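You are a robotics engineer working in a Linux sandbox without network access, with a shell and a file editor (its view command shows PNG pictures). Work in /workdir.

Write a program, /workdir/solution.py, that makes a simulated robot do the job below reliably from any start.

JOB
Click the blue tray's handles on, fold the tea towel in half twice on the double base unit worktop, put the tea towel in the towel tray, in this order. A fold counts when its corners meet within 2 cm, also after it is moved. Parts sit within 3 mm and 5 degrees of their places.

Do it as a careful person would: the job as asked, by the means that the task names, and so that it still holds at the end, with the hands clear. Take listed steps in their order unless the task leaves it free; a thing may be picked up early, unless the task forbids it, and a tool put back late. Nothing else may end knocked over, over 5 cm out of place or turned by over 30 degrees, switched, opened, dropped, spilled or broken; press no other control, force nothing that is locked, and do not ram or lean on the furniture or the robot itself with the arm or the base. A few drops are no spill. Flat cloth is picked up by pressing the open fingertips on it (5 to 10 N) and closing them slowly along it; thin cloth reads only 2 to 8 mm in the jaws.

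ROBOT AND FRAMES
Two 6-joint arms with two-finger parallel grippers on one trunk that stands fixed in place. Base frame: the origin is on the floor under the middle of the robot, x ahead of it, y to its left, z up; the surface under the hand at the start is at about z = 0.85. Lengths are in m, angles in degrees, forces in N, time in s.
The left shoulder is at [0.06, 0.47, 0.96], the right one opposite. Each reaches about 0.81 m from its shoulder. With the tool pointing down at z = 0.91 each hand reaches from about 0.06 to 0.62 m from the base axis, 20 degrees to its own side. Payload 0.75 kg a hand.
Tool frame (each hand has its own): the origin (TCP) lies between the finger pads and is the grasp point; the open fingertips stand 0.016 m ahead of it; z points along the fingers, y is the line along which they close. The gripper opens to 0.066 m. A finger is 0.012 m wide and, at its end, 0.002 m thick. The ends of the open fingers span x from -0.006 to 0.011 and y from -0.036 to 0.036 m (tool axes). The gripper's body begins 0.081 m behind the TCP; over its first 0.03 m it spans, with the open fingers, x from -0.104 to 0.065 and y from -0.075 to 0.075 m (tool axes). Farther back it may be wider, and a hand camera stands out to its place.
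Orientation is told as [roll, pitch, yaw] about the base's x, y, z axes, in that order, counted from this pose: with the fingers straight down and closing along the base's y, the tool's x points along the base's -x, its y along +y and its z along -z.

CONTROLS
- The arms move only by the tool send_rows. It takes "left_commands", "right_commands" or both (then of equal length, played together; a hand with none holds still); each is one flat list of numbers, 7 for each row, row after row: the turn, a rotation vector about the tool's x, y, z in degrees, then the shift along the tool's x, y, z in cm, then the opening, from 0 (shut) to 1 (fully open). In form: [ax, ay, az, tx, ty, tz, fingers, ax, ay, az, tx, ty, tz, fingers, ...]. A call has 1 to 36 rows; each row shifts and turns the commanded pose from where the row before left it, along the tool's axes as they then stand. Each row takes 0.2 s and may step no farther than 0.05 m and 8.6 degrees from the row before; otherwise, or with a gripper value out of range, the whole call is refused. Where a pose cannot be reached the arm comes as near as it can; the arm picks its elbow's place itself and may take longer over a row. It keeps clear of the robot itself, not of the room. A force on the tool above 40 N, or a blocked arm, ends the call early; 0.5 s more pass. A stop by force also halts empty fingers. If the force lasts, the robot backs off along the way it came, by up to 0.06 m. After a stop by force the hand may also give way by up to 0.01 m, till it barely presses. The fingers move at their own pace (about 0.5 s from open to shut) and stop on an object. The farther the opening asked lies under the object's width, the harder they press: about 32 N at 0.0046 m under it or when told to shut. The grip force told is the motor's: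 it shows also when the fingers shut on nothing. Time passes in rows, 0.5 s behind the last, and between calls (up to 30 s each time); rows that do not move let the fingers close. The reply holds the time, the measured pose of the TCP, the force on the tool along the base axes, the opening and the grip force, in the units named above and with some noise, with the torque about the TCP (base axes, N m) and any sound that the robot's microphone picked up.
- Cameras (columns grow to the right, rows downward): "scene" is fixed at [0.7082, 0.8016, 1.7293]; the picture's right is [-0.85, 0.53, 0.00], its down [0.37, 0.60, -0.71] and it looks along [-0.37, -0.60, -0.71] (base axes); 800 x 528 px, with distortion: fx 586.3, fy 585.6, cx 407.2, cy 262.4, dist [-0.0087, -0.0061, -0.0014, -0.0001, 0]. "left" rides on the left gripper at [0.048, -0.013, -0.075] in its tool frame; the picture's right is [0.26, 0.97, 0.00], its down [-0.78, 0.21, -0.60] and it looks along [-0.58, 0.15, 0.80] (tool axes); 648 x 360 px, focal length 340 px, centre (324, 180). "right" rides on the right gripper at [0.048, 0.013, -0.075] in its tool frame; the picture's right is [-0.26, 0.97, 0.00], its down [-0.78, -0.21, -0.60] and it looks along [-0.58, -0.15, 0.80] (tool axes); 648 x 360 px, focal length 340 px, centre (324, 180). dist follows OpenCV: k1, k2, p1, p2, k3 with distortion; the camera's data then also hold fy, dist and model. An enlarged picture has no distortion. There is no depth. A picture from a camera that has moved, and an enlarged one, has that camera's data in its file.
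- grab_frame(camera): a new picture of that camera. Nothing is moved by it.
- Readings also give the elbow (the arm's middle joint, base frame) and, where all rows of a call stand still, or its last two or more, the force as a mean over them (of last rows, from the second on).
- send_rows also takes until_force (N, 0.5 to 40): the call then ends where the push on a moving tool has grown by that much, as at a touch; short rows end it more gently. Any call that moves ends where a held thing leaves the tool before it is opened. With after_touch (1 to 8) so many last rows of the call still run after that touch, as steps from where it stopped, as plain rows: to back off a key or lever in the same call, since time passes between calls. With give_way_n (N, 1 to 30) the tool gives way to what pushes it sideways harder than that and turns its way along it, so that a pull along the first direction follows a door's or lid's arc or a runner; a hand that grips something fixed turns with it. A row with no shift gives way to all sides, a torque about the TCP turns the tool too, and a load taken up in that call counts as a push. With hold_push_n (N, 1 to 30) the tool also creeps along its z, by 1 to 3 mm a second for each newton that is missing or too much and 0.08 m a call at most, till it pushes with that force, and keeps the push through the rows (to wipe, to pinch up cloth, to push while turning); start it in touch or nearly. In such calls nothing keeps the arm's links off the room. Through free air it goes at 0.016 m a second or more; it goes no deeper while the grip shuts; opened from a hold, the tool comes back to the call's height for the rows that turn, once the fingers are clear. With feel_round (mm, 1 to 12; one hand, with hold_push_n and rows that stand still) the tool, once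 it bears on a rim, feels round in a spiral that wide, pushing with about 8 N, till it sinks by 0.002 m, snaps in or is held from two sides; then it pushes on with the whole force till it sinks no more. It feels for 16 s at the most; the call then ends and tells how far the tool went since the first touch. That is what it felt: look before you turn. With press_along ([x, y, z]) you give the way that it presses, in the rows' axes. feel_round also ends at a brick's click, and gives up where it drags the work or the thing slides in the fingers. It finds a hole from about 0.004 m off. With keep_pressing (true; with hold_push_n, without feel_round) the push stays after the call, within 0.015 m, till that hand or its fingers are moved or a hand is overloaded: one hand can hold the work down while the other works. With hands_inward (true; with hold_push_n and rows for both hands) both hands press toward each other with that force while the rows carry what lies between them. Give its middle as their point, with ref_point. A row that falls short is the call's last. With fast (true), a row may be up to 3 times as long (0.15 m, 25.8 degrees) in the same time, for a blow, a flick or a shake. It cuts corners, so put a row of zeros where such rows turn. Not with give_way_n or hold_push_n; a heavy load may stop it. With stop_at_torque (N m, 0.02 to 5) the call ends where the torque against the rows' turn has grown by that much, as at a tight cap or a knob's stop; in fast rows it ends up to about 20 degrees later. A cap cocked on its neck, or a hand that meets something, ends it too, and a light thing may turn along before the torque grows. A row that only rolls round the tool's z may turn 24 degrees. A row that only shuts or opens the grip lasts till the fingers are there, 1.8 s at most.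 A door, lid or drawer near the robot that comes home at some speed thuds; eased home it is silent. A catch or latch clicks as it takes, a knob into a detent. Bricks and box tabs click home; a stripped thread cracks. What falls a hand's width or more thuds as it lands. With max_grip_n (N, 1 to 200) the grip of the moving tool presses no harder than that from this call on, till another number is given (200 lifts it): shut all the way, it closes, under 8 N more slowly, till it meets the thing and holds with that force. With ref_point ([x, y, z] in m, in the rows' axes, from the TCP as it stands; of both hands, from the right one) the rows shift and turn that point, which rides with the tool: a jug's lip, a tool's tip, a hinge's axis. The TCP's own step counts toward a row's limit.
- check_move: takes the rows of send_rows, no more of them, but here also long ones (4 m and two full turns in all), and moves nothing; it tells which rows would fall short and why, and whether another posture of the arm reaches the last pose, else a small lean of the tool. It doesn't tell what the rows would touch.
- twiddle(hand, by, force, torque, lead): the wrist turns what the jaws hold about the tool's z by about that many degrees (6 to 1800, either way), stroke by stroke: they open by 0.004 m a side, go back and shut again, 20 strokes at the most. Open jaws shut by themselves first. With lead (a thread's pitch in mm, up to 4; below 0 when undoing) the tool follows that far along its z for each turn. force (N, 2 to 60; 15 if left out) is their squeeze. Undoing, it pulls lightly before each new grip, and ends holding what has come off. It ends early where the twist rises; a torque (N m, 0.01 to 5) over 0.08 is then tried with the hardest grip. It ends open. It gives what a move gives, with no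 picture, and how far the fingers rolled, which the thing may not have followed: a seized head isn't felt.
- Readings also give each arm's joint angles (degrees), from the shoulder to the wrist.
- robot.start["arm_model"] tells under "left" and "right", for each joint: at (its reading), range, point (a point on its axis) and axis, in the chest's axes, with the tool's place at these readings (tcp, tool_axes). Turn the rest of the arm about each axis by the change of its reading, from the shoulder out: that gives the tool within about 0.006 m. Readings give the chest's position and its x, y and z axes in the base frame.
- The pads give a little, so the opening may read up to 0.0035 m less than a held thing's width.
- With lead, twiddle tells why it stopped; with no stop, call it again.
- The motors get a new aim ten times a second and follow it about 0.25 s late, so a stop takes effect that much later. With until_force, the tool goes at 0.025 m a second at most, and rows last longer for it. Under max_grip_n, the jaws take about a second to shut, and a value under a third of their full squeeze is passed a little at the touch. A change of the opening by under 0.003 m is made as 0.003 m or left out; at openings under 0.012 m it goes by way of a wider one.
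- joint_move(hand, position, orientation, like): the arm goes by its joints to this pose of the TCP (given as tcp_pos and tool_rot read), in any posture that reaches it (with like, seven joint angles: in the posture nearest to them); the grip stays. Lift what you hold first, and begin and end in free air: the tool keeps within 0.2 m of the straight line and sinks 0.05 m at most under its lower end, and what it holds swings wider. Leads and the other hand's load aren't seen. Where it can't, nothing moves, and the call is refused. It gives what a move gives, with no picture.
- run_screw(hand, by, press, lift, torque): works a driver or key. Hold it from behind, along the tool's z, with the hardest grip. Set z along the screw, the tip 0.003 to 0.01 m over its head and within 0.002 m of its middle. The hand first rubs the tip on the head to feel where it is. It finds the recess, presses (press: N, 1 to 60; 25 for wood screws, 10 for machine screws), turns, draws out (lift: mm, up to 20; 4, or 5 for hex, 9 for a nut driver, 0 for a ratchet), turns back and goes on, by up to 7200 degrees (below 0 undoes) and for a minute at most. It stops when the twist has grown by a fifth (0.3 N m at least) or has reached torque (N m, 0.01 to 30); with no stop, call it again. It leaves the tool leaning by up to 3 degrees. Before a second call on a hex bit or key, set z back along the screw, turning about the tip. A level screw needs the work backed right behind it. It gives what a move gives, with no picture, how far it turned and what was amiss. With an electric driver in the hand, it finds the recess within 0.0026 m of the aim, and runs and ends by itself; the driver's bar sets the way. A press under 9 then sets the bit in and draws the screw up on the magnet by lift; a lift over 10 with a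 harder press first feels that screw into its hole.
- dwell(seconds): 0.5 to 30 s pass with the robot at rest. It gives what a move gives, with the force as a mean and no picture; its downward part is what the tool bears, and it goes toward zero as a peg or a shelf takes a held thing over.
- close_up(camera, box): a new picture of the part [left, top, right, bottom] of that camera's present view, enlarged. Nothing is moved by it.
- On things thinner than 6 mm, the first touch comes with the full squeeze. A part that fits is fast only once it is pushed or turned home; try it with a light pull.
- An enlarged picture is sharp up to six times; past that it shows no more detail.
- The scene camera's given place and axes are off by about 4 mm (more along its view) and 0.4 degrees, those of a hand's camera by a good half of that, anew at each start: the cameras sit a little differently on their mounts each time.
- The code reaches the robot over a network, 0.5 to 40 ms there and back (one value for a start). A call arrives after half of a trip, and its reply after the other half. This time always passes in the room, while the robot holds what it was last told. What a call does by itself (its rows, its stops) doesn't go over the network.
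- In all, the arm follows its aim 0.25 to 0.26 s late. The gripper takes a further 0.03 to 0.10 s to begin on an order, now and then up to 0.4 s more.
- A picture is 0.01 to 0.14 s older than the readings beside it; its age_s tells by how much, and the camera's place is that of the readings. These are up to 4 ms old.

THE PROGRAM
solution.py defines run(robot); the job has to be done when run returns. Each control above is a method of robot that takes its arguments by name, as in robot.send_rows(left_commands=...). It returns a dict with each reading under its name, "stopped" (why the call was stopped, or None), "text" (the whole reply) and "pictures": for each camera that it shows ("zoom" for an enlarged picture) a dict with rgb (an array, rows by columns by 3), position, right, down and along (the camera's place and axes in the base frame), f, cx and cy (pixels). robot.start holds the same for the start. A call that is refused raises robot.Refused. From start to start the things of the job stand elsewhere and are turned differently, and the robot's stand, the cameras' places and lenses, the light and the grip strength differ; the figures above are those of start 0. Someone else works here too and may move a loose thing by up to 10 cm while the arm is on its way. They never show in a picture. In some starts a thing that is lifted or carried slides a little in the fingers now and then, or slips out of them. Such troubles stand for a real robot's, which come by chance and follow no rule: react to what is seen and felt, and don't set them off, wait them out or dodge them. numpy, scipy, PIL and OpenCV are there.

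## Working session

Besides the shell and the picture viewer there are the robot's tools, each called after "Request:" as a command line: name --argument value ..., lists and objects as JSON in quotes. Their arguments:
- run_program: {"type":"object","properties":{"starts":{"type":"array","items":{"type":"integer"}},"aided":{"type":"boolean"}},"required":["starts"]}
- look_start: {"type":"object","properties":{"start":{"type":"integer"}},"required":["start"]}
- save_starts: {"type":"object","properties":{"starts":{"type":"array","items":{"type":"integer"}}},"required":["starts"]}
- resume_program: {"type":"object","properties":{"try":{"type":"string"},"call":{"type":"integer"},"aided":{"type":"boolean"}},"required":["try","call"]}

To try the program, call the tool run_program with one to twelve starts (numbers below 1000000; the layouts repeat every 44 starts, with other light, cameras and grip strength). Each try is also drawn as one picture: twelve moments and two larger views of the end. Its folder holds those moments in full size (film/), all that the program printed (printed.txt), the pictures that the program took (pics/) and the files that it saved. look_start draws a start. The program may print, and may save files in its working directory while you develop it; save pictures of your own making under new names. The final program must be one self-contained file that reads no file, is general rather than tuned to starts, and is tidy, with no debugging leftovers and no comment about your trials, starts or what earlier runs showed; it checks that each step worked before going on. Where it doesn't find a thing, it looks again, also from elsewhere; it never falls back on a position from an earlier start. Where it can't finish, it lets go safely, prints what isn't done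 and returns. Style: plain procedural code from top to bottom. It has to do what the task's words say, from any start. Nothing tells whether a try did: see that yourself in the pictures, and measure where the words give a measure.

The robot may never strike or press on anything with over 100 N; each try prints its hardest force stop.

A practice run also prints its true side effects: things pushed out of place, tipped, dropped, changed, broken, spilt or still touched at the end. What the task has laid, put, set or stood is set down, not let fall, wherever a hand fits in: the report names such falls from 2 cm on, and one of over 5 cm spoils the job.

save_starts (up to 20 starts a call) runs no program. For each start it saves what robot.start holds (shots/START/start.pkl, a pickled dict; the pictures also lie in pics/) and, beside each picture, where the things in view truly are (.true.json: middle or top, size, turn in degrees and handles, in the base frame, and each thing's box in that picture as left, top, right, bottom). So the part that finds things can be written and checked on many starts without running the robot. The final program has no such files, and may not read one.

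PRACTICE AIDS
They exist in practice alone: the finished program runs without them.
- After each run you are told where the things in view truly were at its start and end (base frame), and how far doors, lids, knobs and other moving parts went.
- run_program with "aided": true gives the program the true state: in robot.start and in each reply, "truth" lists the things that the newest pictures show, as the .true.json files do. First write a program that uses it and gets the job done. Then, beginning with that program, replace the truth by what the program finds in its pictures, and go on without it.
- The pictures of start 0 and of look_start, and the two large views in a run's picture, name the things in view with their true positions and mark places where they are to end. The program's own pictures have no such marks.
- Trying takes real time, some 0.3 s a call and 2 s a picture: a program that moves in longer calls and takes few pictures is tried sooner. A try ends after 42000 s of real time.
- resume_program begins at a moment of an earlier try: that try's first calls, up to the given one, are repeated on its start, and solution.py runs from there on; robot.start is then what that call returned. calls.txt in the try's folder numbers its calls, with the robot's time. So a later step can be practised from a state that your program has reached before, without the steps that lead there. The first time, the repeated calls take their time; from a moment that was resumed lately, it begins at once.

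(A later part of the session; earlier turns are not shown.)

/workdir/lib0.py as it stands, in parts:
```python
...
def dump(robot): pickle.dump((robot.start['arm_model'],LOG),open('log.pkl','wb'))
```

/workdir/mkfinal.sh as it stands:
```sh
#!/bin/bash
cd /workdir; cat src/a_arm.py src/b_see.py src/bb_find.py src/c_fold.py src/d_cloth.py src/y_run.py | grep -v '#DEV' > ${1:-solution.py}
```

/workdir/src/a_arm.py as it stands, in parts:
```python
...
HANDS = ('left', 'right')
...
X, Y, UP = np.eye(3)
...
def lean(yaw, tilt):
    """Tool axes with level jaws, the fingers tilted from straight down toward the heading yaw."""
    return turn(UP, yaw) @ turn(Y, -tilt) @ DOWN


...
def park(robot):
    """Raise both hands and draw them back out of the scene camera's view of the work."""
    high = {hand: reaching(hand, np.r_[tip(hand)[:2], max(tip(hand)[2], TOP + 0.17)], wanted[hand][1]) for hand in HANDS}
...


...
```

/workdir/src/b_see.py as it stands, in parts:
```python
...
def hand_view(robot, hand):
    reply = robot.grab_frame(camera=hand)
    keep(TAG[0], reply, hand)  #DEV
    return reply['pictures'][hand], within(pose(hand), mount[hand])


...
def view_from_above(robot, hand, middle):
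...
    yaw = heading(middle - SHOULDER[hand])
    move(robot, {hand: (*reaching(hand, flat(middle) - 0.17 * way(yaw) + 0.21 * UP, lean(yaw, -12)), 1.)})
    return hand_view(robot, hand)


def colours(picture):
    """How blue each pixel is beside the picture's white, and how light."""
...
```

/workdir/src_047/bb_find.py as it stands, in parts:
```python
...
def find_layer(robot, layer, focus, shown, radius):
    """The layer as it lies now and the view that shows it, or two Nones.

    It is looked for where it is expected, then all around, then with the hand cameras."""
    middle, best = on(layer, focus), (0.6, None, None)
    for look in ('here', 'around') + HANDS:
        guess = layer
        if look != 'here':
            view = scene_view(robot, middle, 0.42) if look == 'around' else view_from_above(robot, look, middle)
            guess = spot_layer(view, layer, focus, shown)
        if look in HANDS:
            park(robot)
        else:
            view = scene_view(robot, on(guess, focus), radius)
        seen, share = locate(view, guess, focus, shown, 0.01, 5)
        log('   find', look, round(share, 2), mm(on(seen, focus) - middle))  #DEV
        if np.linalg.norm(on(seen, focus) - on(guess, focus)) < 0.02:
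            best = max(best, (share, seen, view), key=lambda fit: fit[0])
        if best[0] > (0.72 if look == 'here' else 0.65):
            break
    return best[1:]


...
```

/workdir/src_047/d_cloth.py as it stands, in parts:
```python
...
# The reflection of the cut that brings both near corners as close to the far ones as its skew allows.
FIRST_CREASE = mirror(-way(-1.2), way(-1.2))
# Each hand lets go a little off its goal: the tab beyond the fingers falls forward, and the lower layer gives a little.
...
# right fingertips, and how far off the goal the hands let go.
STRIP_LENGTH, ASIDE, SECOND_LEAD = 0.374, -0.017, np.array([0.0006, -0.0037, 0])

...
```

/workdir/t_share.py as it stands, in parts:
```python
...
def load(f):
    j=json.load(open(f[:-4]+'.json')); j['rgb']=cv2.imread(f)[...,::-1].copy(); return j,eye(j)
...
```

View /workdir/v/m.png

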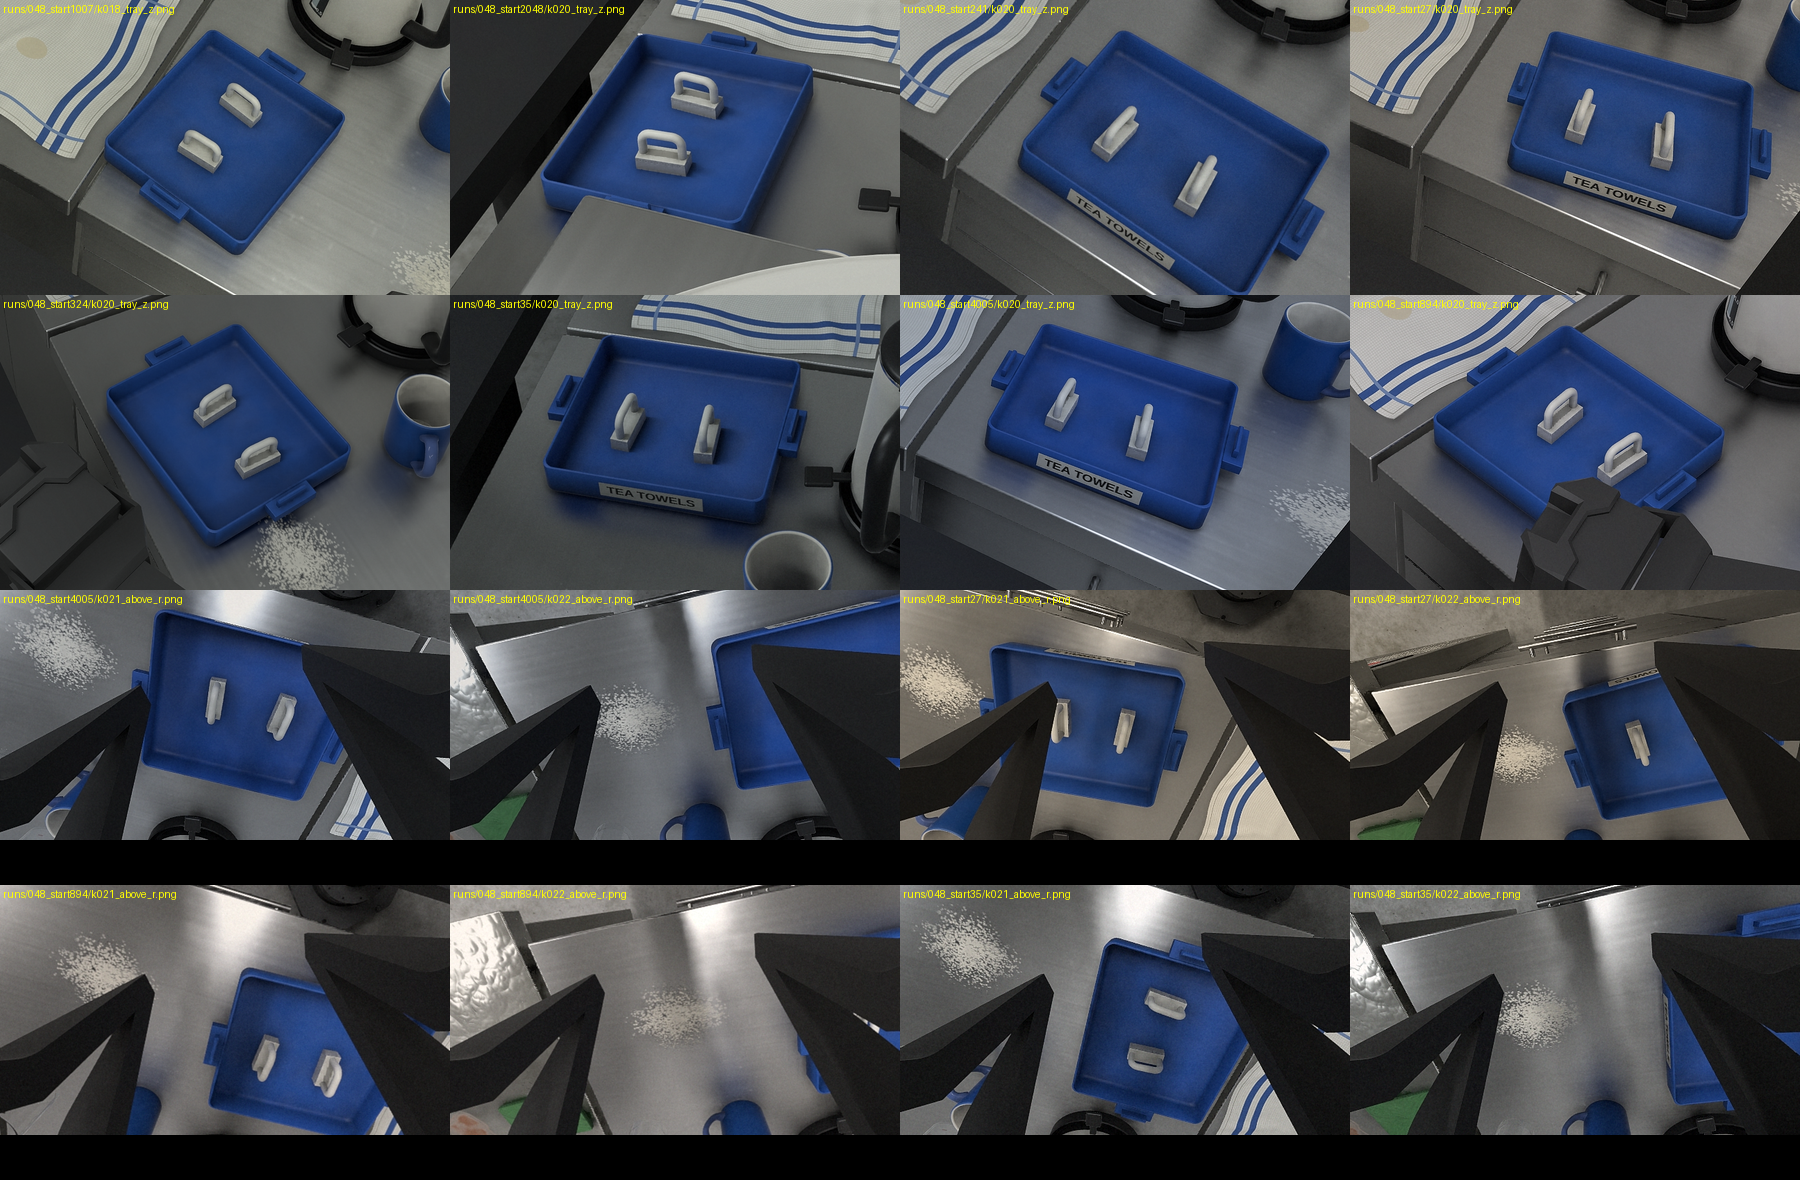

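```bash
cd /workdir && python - <<'EOF'
def sub(path, a, b):
    s=open(path).read(); assert s.count(a)==1,(path,a,s.count(a)); open(path,'w').write(s.replace(a,b))
sub('src/b_see.py',"""lean(yaw, -12)), 1.)})
    return hand_view(robot, hand)
""","""lean(yaw, -12)), 1.)})
    view = hand_view(robot, hand)
    park(robot)
    return view
""")
sub('src/bb_find.py',"""        if look in HANDS:
            park(robot)
        else:
            view = scene_view""","""        if look not in HANDS:
            view = scene_view""")
EOF
./mkfinal.sh
cat > opt3.py <<'EOF'
import glob,sys,pickle,numpy as np
np.set_printoptions(linewidth=220,suppress=True,precision=1)
def T(k):
    t=[t for t in k['truth'] or [] if t['name']=='tea towel']
    return t[0] if t else None
def C(t): return np.array(t['own_corners'])*1000
def rot(b): return np.array([[np.cos(b),np.sin(b),0],[-np.sin(b),np.cos(b),0],[0,0,1]])
def diag(t): d=C(t).mean(0)[:2]-1000*np.array(t['centre'][:2]); return np.arctan2(d[1],d[0])
F1,F2,BR,E,N=[],[],[],[],[]
for d in sorted(sum([glob.glob('runs/%s_*'%a) for a in sys.argv[1:]],[])):
    m,K=pickle.load(open(d+'/kept.pkl','rb'))
    g=lambda tag:[T(k) for k in K if k['tag']==tag and T(k)]
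    if not(g('fold1') and g('fold2') and g('end') and g('packet')): continue
    c=C(g('fold1')[0]);F1.append([c[0]-c[3],c[1]-c[2]])
    f=g('fold2')[0];F2.append(C(f)-C(f)[3])
    for L,t in((BR,g('packet')[-1]),(E,g('end')[-1])): L.append((C(t)-C(t)[3])@rot(diag(t)-diag(f)).T)
    N.append(d[5:])
F1,F2,BR,E=map(np.array,(F1,F2,BR,E));pickle.dump((N,F1,F2,BR,E),open('/tmp/opt3.pkl','wb'))
print(len(N))
for n,A in(('fold1',F1),('fold2',F2[:,:3]),('brought',BR[:,:3]),('end',E[:,:3]),('br-f2',(BR-F2)[:,:3]),('end-f2',(E-F2)[:,:3])): print(n,A.mean(0).round(1).tolist(),'sd',A.std(0).round(1).tolist())
P=[(0,3),(1,2),(0,1),(3,2),(0,2),(1,3)]
for n,A in(('fold2',F2),('brought',BR),('end',E)):
    D=np.array([np.linalg.norm(A[:,i]-A[:,j],axis=1) for i,j in P]).T;print(n,'pairs',P,D.mean(0),D.std(0),(D>20).sum(0),'xy',(np.array([np.linalg.norm((A[:,i]-A[:,j])[:,:2],axis=1) for i,j in P]).T>20).sum(0))
EOF
python opt3.py 040 042 044 046
```

```text
44
fold1 [[5.5, 10.3, 0.8], [-7.4, 12.5, 2.5]] sd [[1.9, 1.1, 0.6], [2.1, 1.5, 2.0]]
fold2 [[12.4, -6.3, 0.2], [2.5, -0.7, 5.7], [9.1, -8.7, 10.7]] sd [[0.9, 1.9, 0.4], [3.0, 3.1, 1.0], [3.3, 3.3, 2.1]]
brought [[10.7, -5.3, -4.8], [3.7, -2.5, 8.9], [10.5, -10.7, 11.3]] sd [[1.4, 1.7, 1.8], [2.6, 3.0, 2.3], [3.0, 3.0, 3.2]]
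end [[13.1, -4.9, 0.1], [2.0, 2.9, 5.0], [8.9, -4.8, 9.0]] sd [[2.1, 2.5, 0.3], [3.6, 4.0, 0.7], [3.7, 4.0, 1.5]]
br-f2 [[-1.7, 1.0, -5.0], [1.2, -1.8, 3.2], [1.4, -2.0, 0.5]] sd [[1.0, 0.8, 1.7], [0.9, 0.9, 2.0], [1.0, 1.0, 2.2]]
end-f2 [[0.7, 1.4, -0.1], [-0.5, 3.6, -0.7], [-0.2, 3.9, -1.8]] sd [[1.9, 1.9, 0.5], [2.3, 2.1, 0.8], [2.5, 1.9, 1.5]]
fold2 pairs [(0, 3), (1, 2), (0, 1), (3, 2), (0, 2), (1, 3)] [14.  12.  13.  17.2 12.2  7.4] [1.  1.2 2.7 2.1 2.  1.7] [0 0 0 4 0 0] xy [0 0 0 1 0 0]
brought pairs [(0, 3), (1, 2), (0, 1), (3, 2), (0, 2), (1, 3)] [13.2 11.4 16.1 19.4 17.6 10.8] [1.  1.2 2.5 1.5 2.6 1.6] [ 0  0  3 10  7  0] xy [0 0 0 1 0 0]
end pairs [(0, 3), (1, 2), (0, 1), (3, 2), (0, 2), (1, 3)] [14.2 11.5 14.9 14.4 10.8  7.9] [2.1 1.1 3.1 2.7 2.2 2.1] [1 0 3 2 0 0] xy [1 0 2 1 0 0]
```

```bash
cd /workdir && cat > opt4.py <<'EOF'
import pickle,numpy as np
from scipy.optimize import minimize
np.set_printoptions(linewidth=220,suppress=True,precision=3)
N,F1,F2,BR,E=pickle.load(open('/tmp/opt3.pkl','rb'))
ok=np.array([not n.startswith('044_start2038') for n in N]);F1,F2,S=F1[ok],F2[ok],(E-F2)[ok]
rng=np.random.default_rng(0);n=40000
def draw(A): X=A.reshape(len(A),-1);return rng.multivariate_normal(X.mean(0),np.cov(X.T),n).reshape(n,*A.shape[1:])
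G=draw(np.concatenate([F1,F2],1));f1,f2,s=G[:,:2],G[:,2:],draw(S)
def states(p):
    d,k,mx,my=p;dL,dR,dy=d+k,d-k,-0.8*k
    a=np.array([dy,-dL,0]);b=np.array([-dy,-dR,0])
    F=f2+np.array([a/2,b/2,-b/2,-a/2])+np.outer([0,1,1,0],[mx,my,0])
    return f1+[[dL,dy,0],[dR,dy,0]],F,F+s
def dia(Q,m): return np.linalg.norm((Q[:,:,None]-Q[:,None])[...,:m],axis=3).max((1,2))
soft=lambda v:1/(1+np.exp(-(v-20)/0.3))
def rates(p):
    A,F,E=states(p);a=soft(np.linalg.norm(A,axis=2).max(1))
    return np.array([a.mean(),soft(dia(F,3)).mean(),soft(dia(E,3)).mean(),soft(dia(F,2)).mean(),soft(dia(E,2)).mean()])
print('      d k mx my | fold1, fold2 3d, end 3d, fold2 xy, end xy');print('now',rates([0,0,0,0]))
for name,w in(('all',[1,.3,.6,.3,.4]),('end',[1,0,.6,0,.4])):
    for fix in ([1,1,1,1],[0,0,1,1]):
        for x0 in ([0,0,0,0],[-4,0,0,0],[4,0,0,0])[:3 if fix[0] else 1]:
            r=minimize(lambda p:rates(p*fix)@w,x0,method='Powell',options=dict(xtol=.05,ftol=1e-3));print(name,(r.x*fix).round(1),rates(r.x*fix),round(r.fun,3))
EOF
python opt4.py
```

```text
      d k mx my | fold1, fold2 3d, end 3d, fold2 xy, end xy
now [0.001 0.081 0.107 0.01  0.054]
all [-0.6  1.5  0.1  0.1] [0.001 0.083 0.09  0.01  0.044] 0.101
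all [-0.5  1.5  0.1  0.1] [0.001 0.083 0.09  0.01  0.044] 0.101
all [-0.5  1.5  0.1  0.1] [0.001 0.083 0.09  0.01  0.044] 0.101
all [ 0.   0.   0.  -0.1] [0.001 0.085 0.105 0.011 0.052] 0.113
end [-0.3  2.3  0.2 -1.2] [0.001 0.181 0.08  0.029 0.033] 0.062
end [-0.3  2.3  0.2 -1.2] [0.001 0.179 0.08  0.029 0.033] 0.062
end [-0.4  2.3  0.2 -1.2] [0.001 0.18  0.08  0.029 0.033] 0.062
end [ 0.   0.   0.2 -1.4] [0.001 0.145 0.1   0.02  0.043] 0.078
```

```bash
cd /workdir && sed -i 's/mirror(-way(-1.2), way(-1.2))/mirror(-way(-1.4), way(-1.4))/; s/SECOND_LEAD = 0.374, /SECOND_LEAD = 0.3735, /' src/d_cloth.py && ./mk.sh && LIM=0.004 python dry.py 0 14 && ./mkfinal.sh && diff final_047.py solution.py; cp solution.py final_049.py; rm -rf src_049; cp -r src src_049
```

```text
-- 0 calls 108 t 235
    tray right 2 #105 lay_in_tray
-- 14 calls 108 t 239
    tray right 2 #65 fold_once/lay_down; singular left 1 #82 fold_again/carry_over; tray right 2 #84 fold_again/lay_down; tray right 1 #105 lay_in_tray
253c253
<     move(robot, high, {'left': at_tip([0.2, 0.27, 1.08], lean(-50, 0)), 'right': at_tip([0.2, -0.65, 1.06], lean(-50, 0))})
---
>     move(robot, high, {'left': at_tip([0.2, 0.27, 1.08], lean(-50, 0)), 'right': at_tip([0.2, -0.82, 1.08], lean(-50, 0))})
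298a299
>     """A picture from the hand's camera, with the jaws open so that they hide little."""
300,301c301,304
<     move(robot, {hand: reaching(hand, flat(middle) - 0.17 * way(yaw) + 0.21 * UP, lean(yaw, -12))})
<     return hand_view(robot, hand)
---
>     move(robot, {hand: (*reaching(hand, flat(middle) - 0.17 * way(yaw) + 0.21 * UP, lean(yaw, -12)), 1.)})
>     view = hand_view(robot, hand)
>     park(robot)
>     return view
683,685c686
<         if look in HANDS:
<             park(robot)
<         else:
---
>         if look not in HANDS:
1120c1121
< FIRST_CREASE = mirror(-way(-1.2), way(-1.2))
---
> FIRST_CREASE = mirror(-way(-1.4), way(-1.4))
1193c1194
< STRIP_LENGTH, ASIDE, SECOND_LEAD = 0.374, -0.017, np.array([0.0006, -0.0037, 0])
---
> STRIP_LENGTH, ASIDE, SECOND_LEAD = 0.3735, -0.017, np.array([0.0006, -0.0037, 0])
```

Request:
run_program --starts '[4012,4013,4014,4015,4016,4017,4018,4019,4020,4021,4022,4023]'

```text
start 4012: the program ran to its end; ended at 298 s after 175 calls; force stops 0; side effects: none; picture: runs/049_start4012/film.png
truly, at the start (base frame, m): towel tray middle [0.384, -0.27, 0.876], turned -99.0 degrees; tray handle middle [0.383, -0.214, 0.877], turned -103.0 degrees; tray handle middle [0.368, -0.303, 0.877], turned -95.0 degrees; tea towel middle [0.45, 0.088, 0.851], its own corners [[0.278, 0.273, 0.855], [0.303, -0.09, 0.854], [0.603, -0.086, 0.852], [0.579, 0.277, 0.851]], 100% lying open; double base unit worktop top [0.598, 0.235, 0.85], turned -90.0 degrees; cloth tray top [0.384, -0.27, 0.854], turned -99.0 degrees; kettle switch middle [0.6, -0.319, 0.888], turned to 0.0 degrees (shut 0.0, open 14.0); mug middle [0.59, -0.49, 0.897], turned -120.0 degrees; kettle lid middle [0.709, -0.303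, 1.065], turned to -0.0 degrees (shut 0.0, open 82.0); electric kettle middle [0.699, -0.33, 0.964], turned -110.0 degrees
truly, at the end (base frame, m): towel tray middle [0.384, -0.267, 0.876], turned -99.0 degrees; tray handle middle [0.404, -0.141, 0.913], turned -99.0 degrees; tray handle middle [0.364, -0.393, 0.913], turned -99.0 degrees; tea towel middle [0.385, -0.271, 0.859], its own corners [[0.473, -0.188, 0.855], [0.461, -0.196, 0.861], [0.472, -0.193, 0.864], [0.465, -0.196, 0.855]], 28% lying open; double base unit worktop top [0.598, 0.235, 0.85], turned -90.0 degrees; cloth tray top [0.384, -0.267, 0.854], turned -99.0 degrees; steel mixing bowl middle [0.43, 0.44, 0.912], turned -90.0 degrees
truly, parts that move: kettle switch turns from 0 (shut) to 14 (open) degrees: 0 at the start, 0 to 0 on the way, 0 at the end; kettle lid turns from 0 (shut) to 82 (open) degrees: -0 at the start, -0 to -0 on the way, -0 at the end; food waste caddy lid turns from 0 (shut) to 108 (open) degrees: -0 at the start, -0 to -0 on the way, -0 at the end; food waste caddy handle turns from -94 (shut) to 94 (open) degrees: -94 at the start, -94 to -94 on the way, -94 at the end; right double base unit door turns from 0 (shut) to 108 (open) degrees: 0 at the start, 0 to 0 on the way, 0 at the end; left double base unit door turns from 0 (shut) to 108 (open) degrees: 0 at the start, 0 to 0 on the way, 0 at the end; top drawer slides from 0 (shut) to 565 (open) mm: 0 at the start, 0 to 0 on the way, 0 at the end; second drawer slides from 0 (shut) to 565 (open) mm: 0 at the start, 0 to 0 on the way, 0 at the end

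start 4013: the program ran to its end; ended at 318 s after 188 calls; force stops 0; side effects: none; picture: runs/049_start4013/film.png
truly, at the start (base frame, m): towel tray middle [0.384, -0.285, 0.876], turned -86.0 degrees; tray handle middle [0.37, -0.23, 0.877], turned -90.0 degrees; tray handle middle [0.377, -0.32, 0.877], turned -82.0 degrees; tea towel middle [0.494, 0.096, 0.851], its own corners [[0.317, 0.276, 0.855], [0.352, -0.086, 0.854], [0.652, -0.072, 0.852], [0.618, 0.289, 0.851]], 100% lying open; double base unit worktop top [0.598, 0.235, 0.85], turned -90.0 degrees; cloth tray top [0.384, -0.285, 0.854], turned -86.0 degrees; kettle switch middle [0.6, -0.319, 0.888], turned to 0.0 degrees (shut 0.0, open 14.0); kettle lid middle [0.709, -0.303, 1.065], turned to -0.0 degrees (shut 0.0, open 82.0); mug middle [0.59, -0.49, 0.897], turned -120.0 degrees; electric kettle middle [0.699, -0.33, 0.964], turned -110.0 degrees; kettle base middle [0.71, -0.3, 0.861], turned -110.0 degrees
truly, at the end (base frame, m): towel tray middle [0.384, -0.284, 0.876], turned -86.0 degrees; tray handle middle [0.375, -0.157, 0.913], turned -86.0 degrees; tray handle middle [0.393, -0.412, 0.913], turned -86.0 degrees; tea towel middle [0.387, -0.282, 0.86], its own corners [[0.46, -0.183, 0.855], [0.45, -0.196, 0.861], [0.462, -0.193, 0.863], [0.454, -0.193, 0.855]], 27% lying open; double base unit worktop top [0.598, 0.235, 0.85], turned -90.0 degrees; cloth tray top [0.384, -0.284, 0.854], turned -86.0 degrees; steel mixing bowl middle [0.43, 0.44, 0.912], turned -90.0 degrees
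truly, parts that move: kettle switch turns from 0 (shut) to 14 (open) degrees: 0 at the start, 0 to 0 on the way, 0 at the end; kettle lid turns from 0 (shut) to 82 (open) degrees: -0 at the start, -0 to -0 on the way, -0 at the end; food waste caddy lid turns from 0 (shut) to 108 (open) degrees: -0 at the start, -0 to -0 on the way, -0 at the end; food waste caddy handle turns from -94 (shut) to 94 (open) degrees: -94 at the start, -94 to -94 on the way, -94 at the end; left double base unit door turns from 0 (shut) to 108 (open) degrees: 0 at the start, 0 to 0 on the way, 0 at the end; right double base unit door turns from 0 (shut) to 108 (open) degrees: 0 at the start, 0 to 0 on the way, 0 at the end; top drawer slides from 0 (shut) to 565 (open) mm: 0 at the start, 0 to 0 on the way, 0 at the end; second drawer slides from 0 (shut) to 565 (open) mm: 0 at the start, 0 to 0 on the way, 0 at the end

start 4014: the program ran to its end; ended at 300 s after 178 calls; force stops 0; side effects: none; picture: runs/049_start4014/film.png
truly, at the start (base frame, m): towel tray middle [0.419, -0.266, 0.876], turned -91.0 degrees; tray handle middle [0.41, -0.211, 0.877], turned -95.0 degrees; tray handle middle [0.409, -0.301, 0.877], turned -87.0 degrees; tea towel middle [0.472, 0.096, 0.851], its own corners [[0.312, 0.291, 0.855], [0.314, -0.072, 0.854], [0.614, -0.087, 0.852], [0.612, 0.277, 0.851]], 100% lying open; double base unit worktop top [0.598, 0.235, 0.85], turned -90.0 degrees; cloth tray top [0.419, -0.266, 0.854], turned -91.0 degrees; kettle switch middle [0.6, -0.319, 0.888], turned to 0.0 degrees (shut 0.0, open 14.0); kettle lid middle [0.709, -0.303, 1.065], turned to -0.0 degrees (shut 0.0, open 82.0); steel mixing bowl middle [0.43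, 0.44, 0.912], turned -90.0 degrees
truly, at the end (base frame, m): towel tray middle [0.419, -0.265, 0.876], turned -91.0 degrees; tray handle middle [0.42, -0.137, 0.913], turned -90.0 degrees; tray handle middle [0.417, -0.393, 0.913], turned -90.0 degrees; tea towel middle [0.422, -0.267, 0.859], its own corners [[0.5, -0.175, 0.855], [0.493, -0.185, 0.86], [0.501, -0.179, 0.865], [0.496, -0.188, 0.855]], 29% lying open; double base unit worktop top [0.598, 0.235, 0.85], turned -90.0 degrees; cloth tray top [0.419, -0.265, 0.854], turned -91.0 degrees; steel mixing bowl middle [0.43, 0.44, 0.912], turned -90.0 degrees
truly, parts that move: kettle switch turns from 0 (shut) to 14 (open) degrees: 0 at the start, 0 to 0 on the way, 0 at the end; kettle lid turns from 0 (shut) to 82 (open) degrees: -0 at the start, -0 to -0 on the way, -0 at the end; food waste caddy lid turns from 0 (shut) to 108 (open) degrees: -0 at the start, -0 to -0 on the way, -0 at the end; food waste caddy handle turns from -94 (shut) to 94 (open) degrees: -94 at the start, -94 to -94 on the way, -94 at the end; right double base unit door turns from 0 (shut) to 108 (open) degrees: 0 at the start, 0 to 0 on the way, 0 at the end; left double base unit door turns from 0 (shut) to 108 (open) degrees: 0 at the start, 0 to 0 on the way, 0 at the end; top drawer slides from 0 (shut) to 565 (open) mm: 0 at the start, 0 to 0 on the way, 0 at the end; second drawer slides from 0 (shut) to 565 (open) mm: 0 at the start, 0 to 0 on the way, 0 at the end

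start 4015: the program ran to its end; ended at 299 s after 190 calls; force stops 0; side effects: none; picture: runs/049_start4015/film.png
truly, at the start (base frame, m): towel tray middle [0.437, -0.336, 0.876], turned -83.0 degrees; tray handle middle [0.42, -0.283, 0.877], turned -87.0 degrees; tray handle middle [0.432, -0.372, 0.877], turned -79.0 degrees; tea towel middle [0.556, 0.041, 0.851], its own corners [[0.379, 0.221, 0.855], [0.414, -0.141, 0.854], [0.715, -0.128, 0.852], [0.678, 0.233, 0.851]], 100% lying open; double base unit worktop top [0.648, 0.185, 0.85], turned -90.0 degrees; cloth tray top [0.437, -0.336, 0.854], turned -83.0 degrees; steel mixing bowl middle [0.48, 0.39, 0.912], turned -90.0 degrees; kettle switch middle [0.65, -0.369, 0.888], turned to 0.0 degrees (shut 0.0, open 14.0); mug middle [0.64, -0.54, 0.897], turned -120.0 degrees; kettle lid middle [0.759, -0.354, 1.065], turned to -0.0 degrees (shut 0.0, open 82.0); electric kettle middle [0.749, -0.38, 0.964], turned -110.0 degrees; food waste caddy lid middle [0.779, 0.38, 1.045], turned to -0.0 degrees (shut 0.0, open 108.0); kettle base middle [0.76, -0.35, 0.861], turned -110.0 degrees; food waste caddy middle [0.78, 0.38, 0.944], turned -90.0 degrees
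truly, at the end (base frame, m): towel tray middle [0.435, -0.337, 0.876], turned -83.0 degrees; tray handle middle [0.42, -0.21, 0.913], turned -83.0 degrees; tray handle middle [0.451, -0.465, 0.913], turned -83.0 degrees; tea towel middle [0.435, -0.337, 0.86], its own corners [[0.499, -0.232, 0.855], [0.49, -0.246, 0.86], [0.503, -0.241, 0.863], [0.494, -0.243, 0.855]], 27% lying open; double base unit worktop top [0.648, 0.185, 0.85], turned -90.0 degrees; cloth tray top [0.435, -0.337, 0.854], turned -83.0 degrees; steel mixing bowl middle [0.48, 0.39, 0.912], turned -90.0 degrees
truly, parts that move: kettle switch turns from 0 (shut) to 14 (open) degrees: 0 at the start, 0 to 0 on the way, 0 at the end; kettle lid turns from 0 (shut) to 82 (open) degrees: -0 at the start, -0 to -0 on the way, -0 at the end; food waste caddy lid turns from 0 (shut) to 108 (open) degrees: -0 at the start, -0 to -0 on the way, -0 at the end; food waste caddy handle turns from -94 (shut) to 94 (open) degrees: -94 at the start, -94 to -94 on the way, -94 at the end; left double base unit door turns from 0 (shut) to 108 (open) degrees: 0 at the start, 0 to 0 on the way, 0 at the end; right double base unit door turns from 0 (shut) to 108 (open) degrees: 0 at the start, 0 to 0 on the way, 0 at the end; top drawer slides from 0 (shut) to 565 (open) mm: 0 at the start, 0 to 0 on the way, 0 at the end; second drawer slides from 0 (shut) to 565 (open) mm: 0 at the start, 0 to 0 on the way, 0 at the end

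start 4016: the program ran to its end; ended at 297 s after 181 calls; force stops 0; side effects: none; picture: runs/049_start4016/film.png
truly, at the start (base frame, m): towel tray middle [0.386, -0.29, 0.876], turned -87.0 degrees; tray handle middle [0.373, -0.235, 0.877], turned -91.0 degrees; tray handle middle [0.378, -0.325, 0.877], turned -83.0 degrees; tea towel middle [0.472, 0.096, 0.851], its own corners [[0.311, 0.291, 0.855], [0.314, -0.072, 0.854], [0.615, -0.086, 0.852], [0.612, 0.277, 0.851]], 100% lying open; double base unit worktop top [0.598, 0.235, 0.85], turned -90.0 degrees; cloth tray top [0.386, -0.29, 0.854], turned -87.0 degrees; kettle switch middle [0.6, -0.319, 0.888], turned to 0.0 degrees (shut 0.0, open 14.0); kettle lid middle [0.709, -0.304, 1.065], turned to -0.0 degrees (shut 0.0, open 82.0); mug middle [0.59, -0.49, 0.897], turned -120.0 degrees
truly, at the end (base frame, m): towel tray middle [0.385, -0.29, 0.876], turned -87.0 degrees; tray handle middle [0.378, -0.162, 0.913], turned -87.0 degrees; tray handle middle [0.393, -0.418, 0.913], turned -87.0 degrees; tea towel middle [0.388, -0.291, 0.86], its own corners [[0.46, -0.193, 0.855], [0.45, -0.202, 0.86], [0.459, -0.196, 0.864], [0.454, -0.205, 0.855]], 27% lying open; double base unit worktop top [0.598, 0.235, 0.85], turned -90.0 degrees; cloth tray top [0.385, -0.29, 0.854], turned -87.0 degrees; steel mixing bowl middle [0.43, 0.44, 0.912], turned -90.0 degrees
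truly, parts that move: kettle switch turns from 0 (shut) to 14 (open) degrees: 0 at the start, 0 to 0 on the way, 0 at the end; kettle lid turns from 0 (shut) to 82 (open) degrees: -0 at the start, -0 to -0 on the way, -0 at the end; food waste caddy lid turns from 0 (shut) to 108 (open) degrees: -0 at the start, -0 to -0 on the way, -0 at the end; right double base unit door turns from 0 (shut) to 108 (open) degrees: 0 at the start, 0 to 0 on the way, 0 at the end; food waste caddy handle turns from -94 (shut) to 94 (open) degrees: -94 at the start, -94 to -94 on the way, -94 at the end; left double base unit door turns from 0 (shut) to 108 (open) degrees: 0 at the start, 0 to 0 on the way, 0 at the end; top drawer slides from 0 (shut) to 565 (open) mm: 0 at the start, 0 to 0 on the way, 0 at the end; second drawer slides from 0 (shut) to 565 (open) mm: 0 at the start, 0 to 0 on the way, 0 at the end

start 4017: the program ran to its end; ended at 306 s after 192 calls; force stops 0; side effects: none; picture: runs/049_start4017/film.png
truly, at the start (base frame, m): towel tray middle [0.452, -0.347, 0.876], turned -88.0 degrees; tray handle middle [0.441, -0.293, 0.877], turned -92.0 degrees; tray handle middle [0.443, -0.383, 0.877], turned -84.0 degrees; tea towel middle [0.52, 0.033, 0.851], its own corners [[0.348, 0.218, 0.855], [0.373, -0.145, 0.854], [0.674, -0.14, 0.852], [0.649, 0.222, 0.851]], 100% lying open; double base unit worktop top [0.648, 0.185, 0.85], turned -90.0 degrees; cloth tray top [0.452, -0.347, 0.854], turned -88.0 degrees; steel mixing bowl middle [0.48, 0.39, 0.912], turned -90.0 degrees; kettle switch middle [0.65, -0.369, 0.888], turned to 0.0 degrees (shut 0.0, open 14.0); food waste caddy lid middle [0.779, 0.38, 1.045], turned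 to -0.0 degrees (shut 0.0, open 108.0); mug middle [0.64, -0.54, 0.897], turned -120.0 degrees; food waste caddy middle [0.78, 0.38, 0.944], turned -90.0 degrees; kettle lid middle [0.759, -0.353, 1.065], turned to -0.0 degrees (shut 0.0, open 82.0); electric kettle middle [0.749, -0.38, 0.964], turned -110.0 degrees
truly, at the end (base frame, m): towel tray middle [0.451, -0.347, 0.876], turned -88.0 degrees; tray handle middle [0.447, -0.219, 0.913], turned -89.0 degrees; tray handle middle [0.455, -0.475, 0.913], turned -88.0 degrees; tea towel middle [0.451, -0.344, 0.86], its own corners [[0.528, -0.252, 0.855], [0.525, -0.262, 0.861], [0.536, -0.259, 0.864], [0.522, -0.263, 0.855]], 28% lying open; double base unit worktop top [0.648, 0.185, 0.85], turned -90.0 degrees; cloth tray top [0.451, -0.347, 0.854], turned -88.0 degrees; steel mixing bowl middle [0.48, 0.39, 0.912], turned -90.0 degrees
truly, parts that move: kettle switch turns from 0 (shut) to 14 (open) degrees: 0 at the start, 0 to 0 on the way, 0 at the end; food waste caddy lid turns from 0 (shut) to 108 (open) degrees: -0 at the start, -0 to -0 on the way, -0 at the end; kettle lid turns from 0 (shut) to 82 (open) degrees: -0 at the start, -0 to -0 on the way, -0 at the end; food waste caddy handle turns from -94 (shut) to 94 (open) degrees: -94 at the start, -94 to -94 on the way, -94 at the end; left double base unit door turns from 0 (shut) to 108 (open) degrees: 0 at the start, 0 to 0 on the way, 0 at the end; right double base unit door turns from 0 (shut) to 108 (open) degrees: 0 at the start, 0 to 0 on the way, 0 at the end; top drawer slides from 0 (shut) to 565 (open) mm: 0 at the start, 0 to 0 on the way, 0 at the end; second drawer slides from 0 (shut) to 565 (open) mm: 0 at the start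, 0 to 0 on the way, 0 at the end

start 4018: the program ran to its end; ended at 306 s after 182 calls; force stops 0; side effects: none; picture: runs/049_start4018/film.png
truly, at the start (base frame, m): towel tray middle [0.42, -0.204, 0.876], turned 93.0 degrees; tray handle middle [0.432, -0.259, 0.877], turned 89.0 degrees; tray handle middle [0.428, -0.169, 0.877], turned 97.0 degrees; tea towel middle [0.45, 0.138, 0.851], its own corners [[0.278, 0.323, 0.855], [0.303, -0.04, 0.854], [0.603, -0.036, 0.852], [0.579, 0.327, 0.851]], 100% lying open; double base unit worktop top [0.598, 0.285, 0.85], turned -90.0 degrees; cloth tray top [0.42, -0.204, 0.854], turned 93.0 degrees; kettle switch middle [0.6, -0.269, 0.888], turned to 0.0 degrees (shut 0.0, open 14.0); kettle lid middle [0.709, -0.254, 1.065], turned to -0.0 degrees (shut 0.0, open 82.0); electric kettle middle [0.699, -0.28, 0.964], turned -110.0 degrees; mug middle [0.59, -0.44, 0.897], turned -120.0 degrees
truly, at the end (base frame, m): towel tray middle [0.419, -0.205, 0.876], turned 93.0 degrees; tray handle middle [0.425, -0.333, 0.913], turned 93.0 degrees; tray handle middle [0.412, -0.077, 0.913], turned 93.0 degrees; tea towel middle [0.424, -0.203, 0.86], its own corners [[0.5, -0.108, 0.855], [0.492, -0.119, 0.86], [0.498, -0.111, 0.864], [0.497, -0.121, 0.855]], 27% lying open; double base unit worktop top [0.598, 0.285, 0.85], turned -90.0 degrees; cloth tray top [0.419, -0.205, 0.854], turned 93.0 degrees; steel mixing bowl middle [0.43, 0.49, 0.912], turned -90.0 degrees
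truly, parts that move: kettle switch turns from 0 (shut) to 14 (open) degrees: 0 at the start, 0 to 0 on the way, 0 at the end; kettle lid turns from 0 (shut) to 82 (open) degrees: -0 at the start, -0 to -0 on the way, -0 at the end; food waste caddy lid turns from 0 (shut) to 108 (open) degrees: -0 at the start, -0 to -0 on the way, -0 at the end; food waste caddy handle turns from -94 (shut) to 94 (open) degrees: -94 at the start, -94 to -94 on the way, -94 at the end; left double base unit door turns from 0 (shut) to 108 (open) degrees: 0 at the start, 0 to 0 on the way, 0 at the end; right double base unit door turns from 0 (shut) to 108 (open) degrees: 0 at the start, 0 to 0 on the way, 0 at the end; top drawer slides from 0 (shut) to 565 (open) mm: 0 at the start, 0 to 0 on the way, 0 at the end; second drawer slides from 0 (shut) to 565 (open) mm: 0 at the start, 0 to 0 on the way, 0 at the end

start 4019: the program ran to its end; ended at 319 s after 186 calls; force stops 0; side effects: none; picture: runs/049_start4019/film.png
truly, at the start (base frame, m): towel tray middle [0.39, -0.334, 0.876], turned -96.0 degrees; tray handle middle [0.386, -0.279, 0.877], turned -100.0 degrees; tray handle middle [0.376, -0.368, 0.877], turned -92.0 degrees; tea towel middle [0.473, 0.039, 0.851], its own corners [[0.291, 0.213, 0.855], [0.336, -0.147, 0.854], [0.636, -0.125, 0.852], [0.591, 0.235, 0.851]], 100% lying open; double base unit worktop top [0.598, 0.185, 0.85], turned -90.0 degrees; cloth tray top [0.39, -0.334, 0.854], turned -96.0 degrees; steel mixing bowl middle [0.43, 0.39, 0.912], turned -90.0 degrees; food waste caddy lid middle [0.729, 0.38, 1.045], turned to -0.0 degrees (shut 0.0, open 108.0); kettle switch middle [0.6, -0.369, 0.888],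 turned to 0.0 degrees (shut 0.0, open 14.0); food waste caddy middle [0.73, 0.38, 0.944], turned -90.0 degrees; kettle lid middle [0.709, -0.354, 1.065], turned to -0.0 degrees (shut 0.0, open 82.0); mug middle [0.59, -0.54, 0.897], turned -120.0 degrees
truly, at the end (base frame, m): towel tray middle [0.39, -0.334, 0.876], turned -96.0 degrees; tray handle middle [0.402, -0.207, 0.913], turned -96.0 degrees; tray handle middle [0.377, -0.461, 0.913], turned -96.0 degrees; tea towel middle [0.395, -0.332, 0.859], its own corners [[0.482, -0.248, 0.855], [0.478, -0.259, 0.859], [0.483, -0.252, 0.864], [0.474, -0.261, 0.855]], 29% lying open; double base unit worktop top [0.598, 0.185, 0.85], turned -90.0 degrees; cloth tray top [0.39, -0.334, 0.854], turned -96.0 degrees; steel mixing bowl middle [0.43, 0.39, 0.912], turned -90.0 degrees
truly, parts that move: food waste caddy lid turns from 0 (shut) to 108 (open) degrees: -0 at the start, -0 to -0 on the way, -0 at the end; kettle switch turns from 0 (shut) to 14 (open) degrees: 0 at the start, 0 to 0 on the way, 0 at the end; kettle lid turns from 0 (shut) to 82 (open) degrees: -0 at the start, -0 to -0 on the way, -0 at the end; right double base unit door turns from 0 (shut) to 108 (open) degrees: 0 at the start, 0 to 0 on the way, 0 at the end; food waste caddy handle turns from -94 (shut) to 94 (open) degrees: -94 at the start, -94 to -94 on the way, -94 at the end; left double base unit door turns from 0 (shut) to 108 (open) degrees: 0 at the start, 0 to 0 on the way, 0 at the end; top drawer slides from 0 (shut) to 565 (open) mm: 0 at the start, 0 to 0 on the way, 0 at the end; second drawer slides from 0 (shut) to 565 (open) mm: 0 at the start, 0 to 0 on the way, 0 at the end

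start 4020: the program ran to its end; ended at 297 s after 180 calls; force stops 0; side effects: none; picture: runs/049_start4020/film.png
truly, at the start (base frame, m): towel tray middle [0.389, -0.317, 0.876], turned 98.0 degrees; tray handle middle [0.407, -0.37, 0.877], turned 94.0 degrees; tray handle middle [0.394, -0.28, 0.877], turned 102.0 degrees; tea towel middle [0.431, 0.144, 0.851], its own corners [[0.268, 0.337, 0.855], [0.275, -0.026, 0.854], [0.576, -0.037, 0.852], [0.569, 0.327, 0.851]], 100% lying open; double base unit worktop top [0.598, 0.285, 0.85], turned -90.0 degrees; cloth tray top [0.389, -0.317, 0.854], turned 98.0 degrees; steel mixing bowl middle [0.43, 0.49, 0.912], turned -90.0 degrees; kettle switch middle [0.6, -0.269, 0.888], turned to 0.0 degrees (shut 0.0, open 14.0); mug middle [0.59, -0.44, 0.897], turned -120.0 degrees; food waste caddy lid middle [0.729, 0.48, 1.045], turned to -0.0 degrees (shut 0.0, open 108.0); kettle lid middle [0.709, -0.254, 1.065], turned to -0.0 degrees (shut 0.0, open 82.0); food waste caddy middle [0.73, 0.48, 0.944], turned -90.0 degrees; electric kettle middle [0.699, -0.28, 0.964], turned -110.0 degrees; kettle base middle [0.71, -0.25, 0.861], turned -110.0 degrees; tumbler middle [0.62, -0.6, 0.896], turned -90.0 degrees; food waste caddy handle middle [0.824, 0.48, 1.003], turned to -94.0 degrees (shut -94.0, open 94.0)
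truly, at the end (base frame, m): towel tray middle [0.388, -0.316, 0.876], turned 98.0 degrees; tray handle middle [0.406, -0.443, 0.913], turned 98.0 degrees; tray handle middle [0.371, -0.19, 0.913], turned 98.0 degrees; tea towel middle [0.385, -0.314, 0.86], its own corners [[0.453, -0.211, 0.855], [0.441, -0.225, 0.86], [0.453, -0.22, 0.864], [0.449, -0.222, 0.855]], 27% lying open; double base unit worktop top [0.598, 0.285, 0.85], turned -90.0 degrees; cloth tray top [0.388, -0.316, 0.854], turned 98.0 degrees; steel mixing bowl middle [0.43, 0.49, 0.912], turned -90.0 degrees
truly, parts that move: kettle switch turns from 0 (shut) to 14 (open) degrees: 0 at the start, 0 to 0 on the way, 0 at the end; food waste caddy lid turns from 0 (shut) to 108 (open) degrees: -0 at the start, -0 to -0 on the way, -0 at the end; kettle lid turns from 0 (shut) to 82 (open) degrees: -0 at the start, -0 to -0 on the way, -0 at the end; food waste caddy handle turns from -94 (shut) to 94 (open) degrees: -94 at the start, -94 to -94 on the way, -94 at the end; right double base unit door turns from 0 (shut) to 108 (open) degrees: 0 at the start, 0 to 0 on the way, 0 at the end; left double base unit door turns from 0 (shut) to 108 (open) degrees: 0 at the start, 0 to 0 on the way, 0 at the end; top drawer slides from 0 (shut) to 565 (open) mm: 0 at the start, 0 to 0 on the way, 0 at the end; second drawer slides from 0 (shut) to 565 (open) mm: 0 at the start, 0 to 0 on the way, 0 at the end

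start 4021: the program ran to its end; ended at 302 s after 180 calls; force stops 0; side effects: none; picture: runs/049_start4021/film.png
truly, at the start (base frame, m): towel tray middle [0.399, -0.309, 0.876], turned -87.0 degrees; tray handle middle [0.387, -0.254, 0.877], turned -91.0 degrees; tray handle middle [0.391, -0.344, 0.877], turned -83.0 degrees; tea towel middle [0.468, 0.088, 0.851], its own corners [[0.306, 0.282, 0.855], [0.311, -0.081, 0.854], [0.612, -0.094, 0.852], [0.607, 0.27, 0.851]], 100% lying open; double base unit worktop top [0.598, 0.235, 0.85], turned -90.0 degrees; cloth tray top [0.399, -0.309, 0.854], turned -87.0 degrees; steel mixing bowl middle [0.43, 0.44, 0.912], turned -90.0 degrees; kettle switch middle [0.6, -0.319, 0.888], turned to 0.0 degrees (shut 0.0, open 14.0); food waste caddy lid middle [0.729, 0.43, 1.045], turned to -0.0 degrees (shut 0.0, open 108.0); kettle lid middle [0.709, -0.304, 1.065], turned to -0.0 degrees (shut 0.0, open 82.0); mug middle [0.59, -0.49, 0.897], turned -120.0 degrees; electric kettle middle [0.699, -0.33, 0.964], turned -110.0 degrees; food waste caddy middle [0.73, 0.43, 0.944], turned -90.0 degrees; kettle base middle [0.71, -0.3, 0.861], turned -110.0 degrees; food waste caddy handle middle [0.824, 0.43, 1.003], turned to -94.0 degrees (shut -94.0, open 94.0)
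truly, at the end (base frame, m): towel tray middle [0.398, -0.309, 0.876], turned -87.0 degrees; tray handle middle [0.392, -0.181, 0.913], turned -88.0 degrees; tray handle middle [0.404, -0.437, 0.913], turned -88.0 degrees; tea towel middle [0.399, -0.306, 0.859], its own corners [[0.47, -0.208, 0.855], [0.466, -0.221, 0.86], [0.471, -0.213, 0.865], [0.468, -0.221, 0.855]], 28% lying open; double base unit worktop top [0.598, 0.235, 0.85], turned -90.0 degrees; cloth tray top [0.398, -0.309, 0.854], turned -87.0 degrees; steel mixing bowl middle [0.43, 0.44, 0.912], turned -90.0 degrees
truly, parts that move: kettle switch turns from 0 (shut) to 14 (open) degrees: 0 at the start, 0 to 0 on the way, 0 at the end; food waste caddy lid turns from 0 (shut) to 108 (open) degrees: -0 at the start, -0 to -0 on the way, -0 at the end; kettle lid turns from 0 (shut) to 82 (open) degrees: -0 at the start, -0 to -0 on the way, -0 at the end; food waste caddy handle turns from -94 (shut) to 94 (open) degrees: -94 at the start, -94 to -94 on the way, -94 at the end; right double base unit door turns from 0 (shut) to 108 (open) degrees: 0 at the start, 0 to 0 on the way, 0 at the end; left double base unit door turns from 0 (shut) to 108 (open) degrees: 0 at the start, 0 to 0 on the way, 0 at the end; top drawer slides from 0 (shut) to 565 (open) mm: 0 at the start, 0 to 0 on the way, 0 at the end; second drawer slides from 0 (shut) to 565 (open) mm: 0 at the start, 0 to 0 on the way, 0 at the end

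start 4022: the program ran to its end; ended at 308 s after 183 calls; force stops 0; side effects: none; picture: runs/049_start4022/film.png
truly, at the start (base frame, m): towel tray middle [0.392, -0.287, 0.876], turned -85.0 degrees; tray handle middle [0.377, -0.233, 0.877], turned -89.0 degrees; tray handle middle [0.385, -0.322, 0.877], turned -81.0 degrees; tea towel middle [0.484, 0.099, 0.851], its own corners [[0.316, 0.288, 0.855], [0.333, -0.075, 0.854], [0.633, -0.078, 0.852], [0.618, 0.285, 0.851]], 100% lying open; double base unit worktop top [0.598, 0.235, 0.85], turned -90.0 degrees; cloth tray top [0.392, -0.287, 0.854], turned -85.0 degrees; kettle switch middle [0.6, -0.319, 0.888], turned to 0.0 degrees (shut 0.0, open 14.0); kettle lid middle [0.709, -0.304, 1.065], turned to -0.0 degrees (shut 0.0, open 82.0); mug middle [0.59, -0.49, 0.897], turned -120.0 degrees; electric kettle middle [0.699, -0.33, 0.964], turned -110.0 degrees
truly, at the end (base frame, m): towel tray middle [0.391, -0.287, 0.876], turned -86.0 degrees; tray handle middle [0.381, -0.159, 0.913], turned -86.0 degrees; tray handle middle [0.401, -0.414, 0.913], turned -85.0 degrees; tea towel middle [0.394, -0.286, 0.859], its own corners [[0.465, -0.188, 0.855], [0.46, -0.197, 0.859], [0.465, -0.191, 0.864], [0.46, -0.201, 0.855]], 28% lying open; cloth tray top [0.391, -0.287, 0.854], turned -86.0 degrees; steel mixing bowl middle [0.43, 0.44, 0.912], turned -90.0 degrees
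truly, parts that move: kettle switch turns from 0 (shut) to 14 (open) degrees: 0 at the start, 0 to 0 on the way, 0 at the end; kettle lid turns from 0 (shut) to 82 (open) degrees: -0 at the start, -0 to -0 on the way, -0 at the end; food waste caddy lid turns from 0 (shut) to 108 (open) degrees: -0 at the start, -0 to -0 on the way, -0 at the end; right double base unit door turns from 0 (shut) to 108 (open) degrees: 0 at the start, 0 to 0 on the way, 0 at the end; food waste caddy handle turns from -94 (shut) to 94 (open) degrees: -94 at the start, -94 to -94 on the way, -94 at the end; left double base unit door turns from 0 (shut) to 108 (open) degrees: 0 at the start, 0 to 0 on the way, 0 at the end; top drawer slides from 0 (shut) to 565 (open) mm: 0 at the start, 0 to 0 on the way, 0 at the end; second drawer slides from 0 (shut) to 565 (open) mm: 0 at the start, 0 to 0 on the way, 0 at the end

start 4023: the program ran to its end; ended at 279 s after 173 calls; force stops 0; side effects: none; picture: runs/049_start4023/film.png
truly, at the start (base frame, m): towel tray middle [0.451, -0.293, 0.876], turned -89.0 degrees; tray handle middle [0.44, -0.238, 0.877], turned -93.0 degrees; tray handle middle [0.442, -0.328, 0.877], turned -85.0 degrees; tea towel middle [0.523, 0.084, 0.851], its own corners [[0.352, 0.269, 0.855], [0.376, -0.093, 0.854], [0.676, -0.09, 0.852], [0.653, 0.273, 0.851]], 100% lying open; double base unit worktop top [0.648, 0.235, 0.85], turned -90.0 degrees; cloth tray top [0.451, -0.293, 0.854], turned -89.0 degrees; kettle switch middle [0.65, -0.319, 0.888], turned to 0.0 degrees (shut 0.0, open 14.0); kettle lid middle [0.759, -0.304, 1.065], turned to -0.0 degrees (shut 0.0, open 82.0); mug middle [0.64, -0.49, 0.897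], turned -120.0 degrees
truly, at the end (base frame, m): towel tray middle [0.449, -0.294, 0.876], turned -89.0 degrees; tray handle middle [0.446, -0.166, 0.913], turned -89.0 degrees; tray handle middle [0.451, -0.422, 0.913], turned -89.0 degrees; tea towel middle [0.454, -0.3, 0.86], its own corners [[0.526, -0.203, 0.855], [0.519, -0.211, 0.86], [0.524, -0.204, 0.865], [0.523, -0.217, 0.855]], 27% lying open; double base unit worktop top [0.648, 0.235, 0.85], turned -90.0 degrees; cloth tray top [0.449, -0.294, 0.854], turned -89.0 degrees; steel mixing bowl middle [0.48, 0.44, 0.912], turned -90.0 degrees
truly, parts that move: kettle switch turns from 0 (shut) to 14 (open) degrees: 0 at the start, 0 to 0 on the way, 0 at the end; kettle lid turns from 0 (shut) to 82 (open) degrees: -0 at the start, -0 to -0 on the way, -0 at the end; food waste caddy lid turns from 0 (shut) to 108 (open) degrees: -0 at the start, -0 to -0 on the way, -0 at the end; food waste caddy handle turns from -94 (shut) to 94 (open) degrees: -94 at the start, -94 to -94 on the way, -94 at the end; right double base unit door turns from 0 (shut) to 108 (open) degrees: 0 at the start, 0 to 0 on the way, 0 at the end; left double base unit door turns from 0 (shut) to 108 (open) degrees: 0 at the start, 0 to 0 on the way, 0 at the end; top drawer slides from 0 (shut) to 565 (open) mm: 0 at the start, 0 to 0 on the way, 0 at the end; second drawer slides from 0 (shut) to 565 (open) mm: 0 at the start, 0 to 0 on the way, 0 at the end
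```

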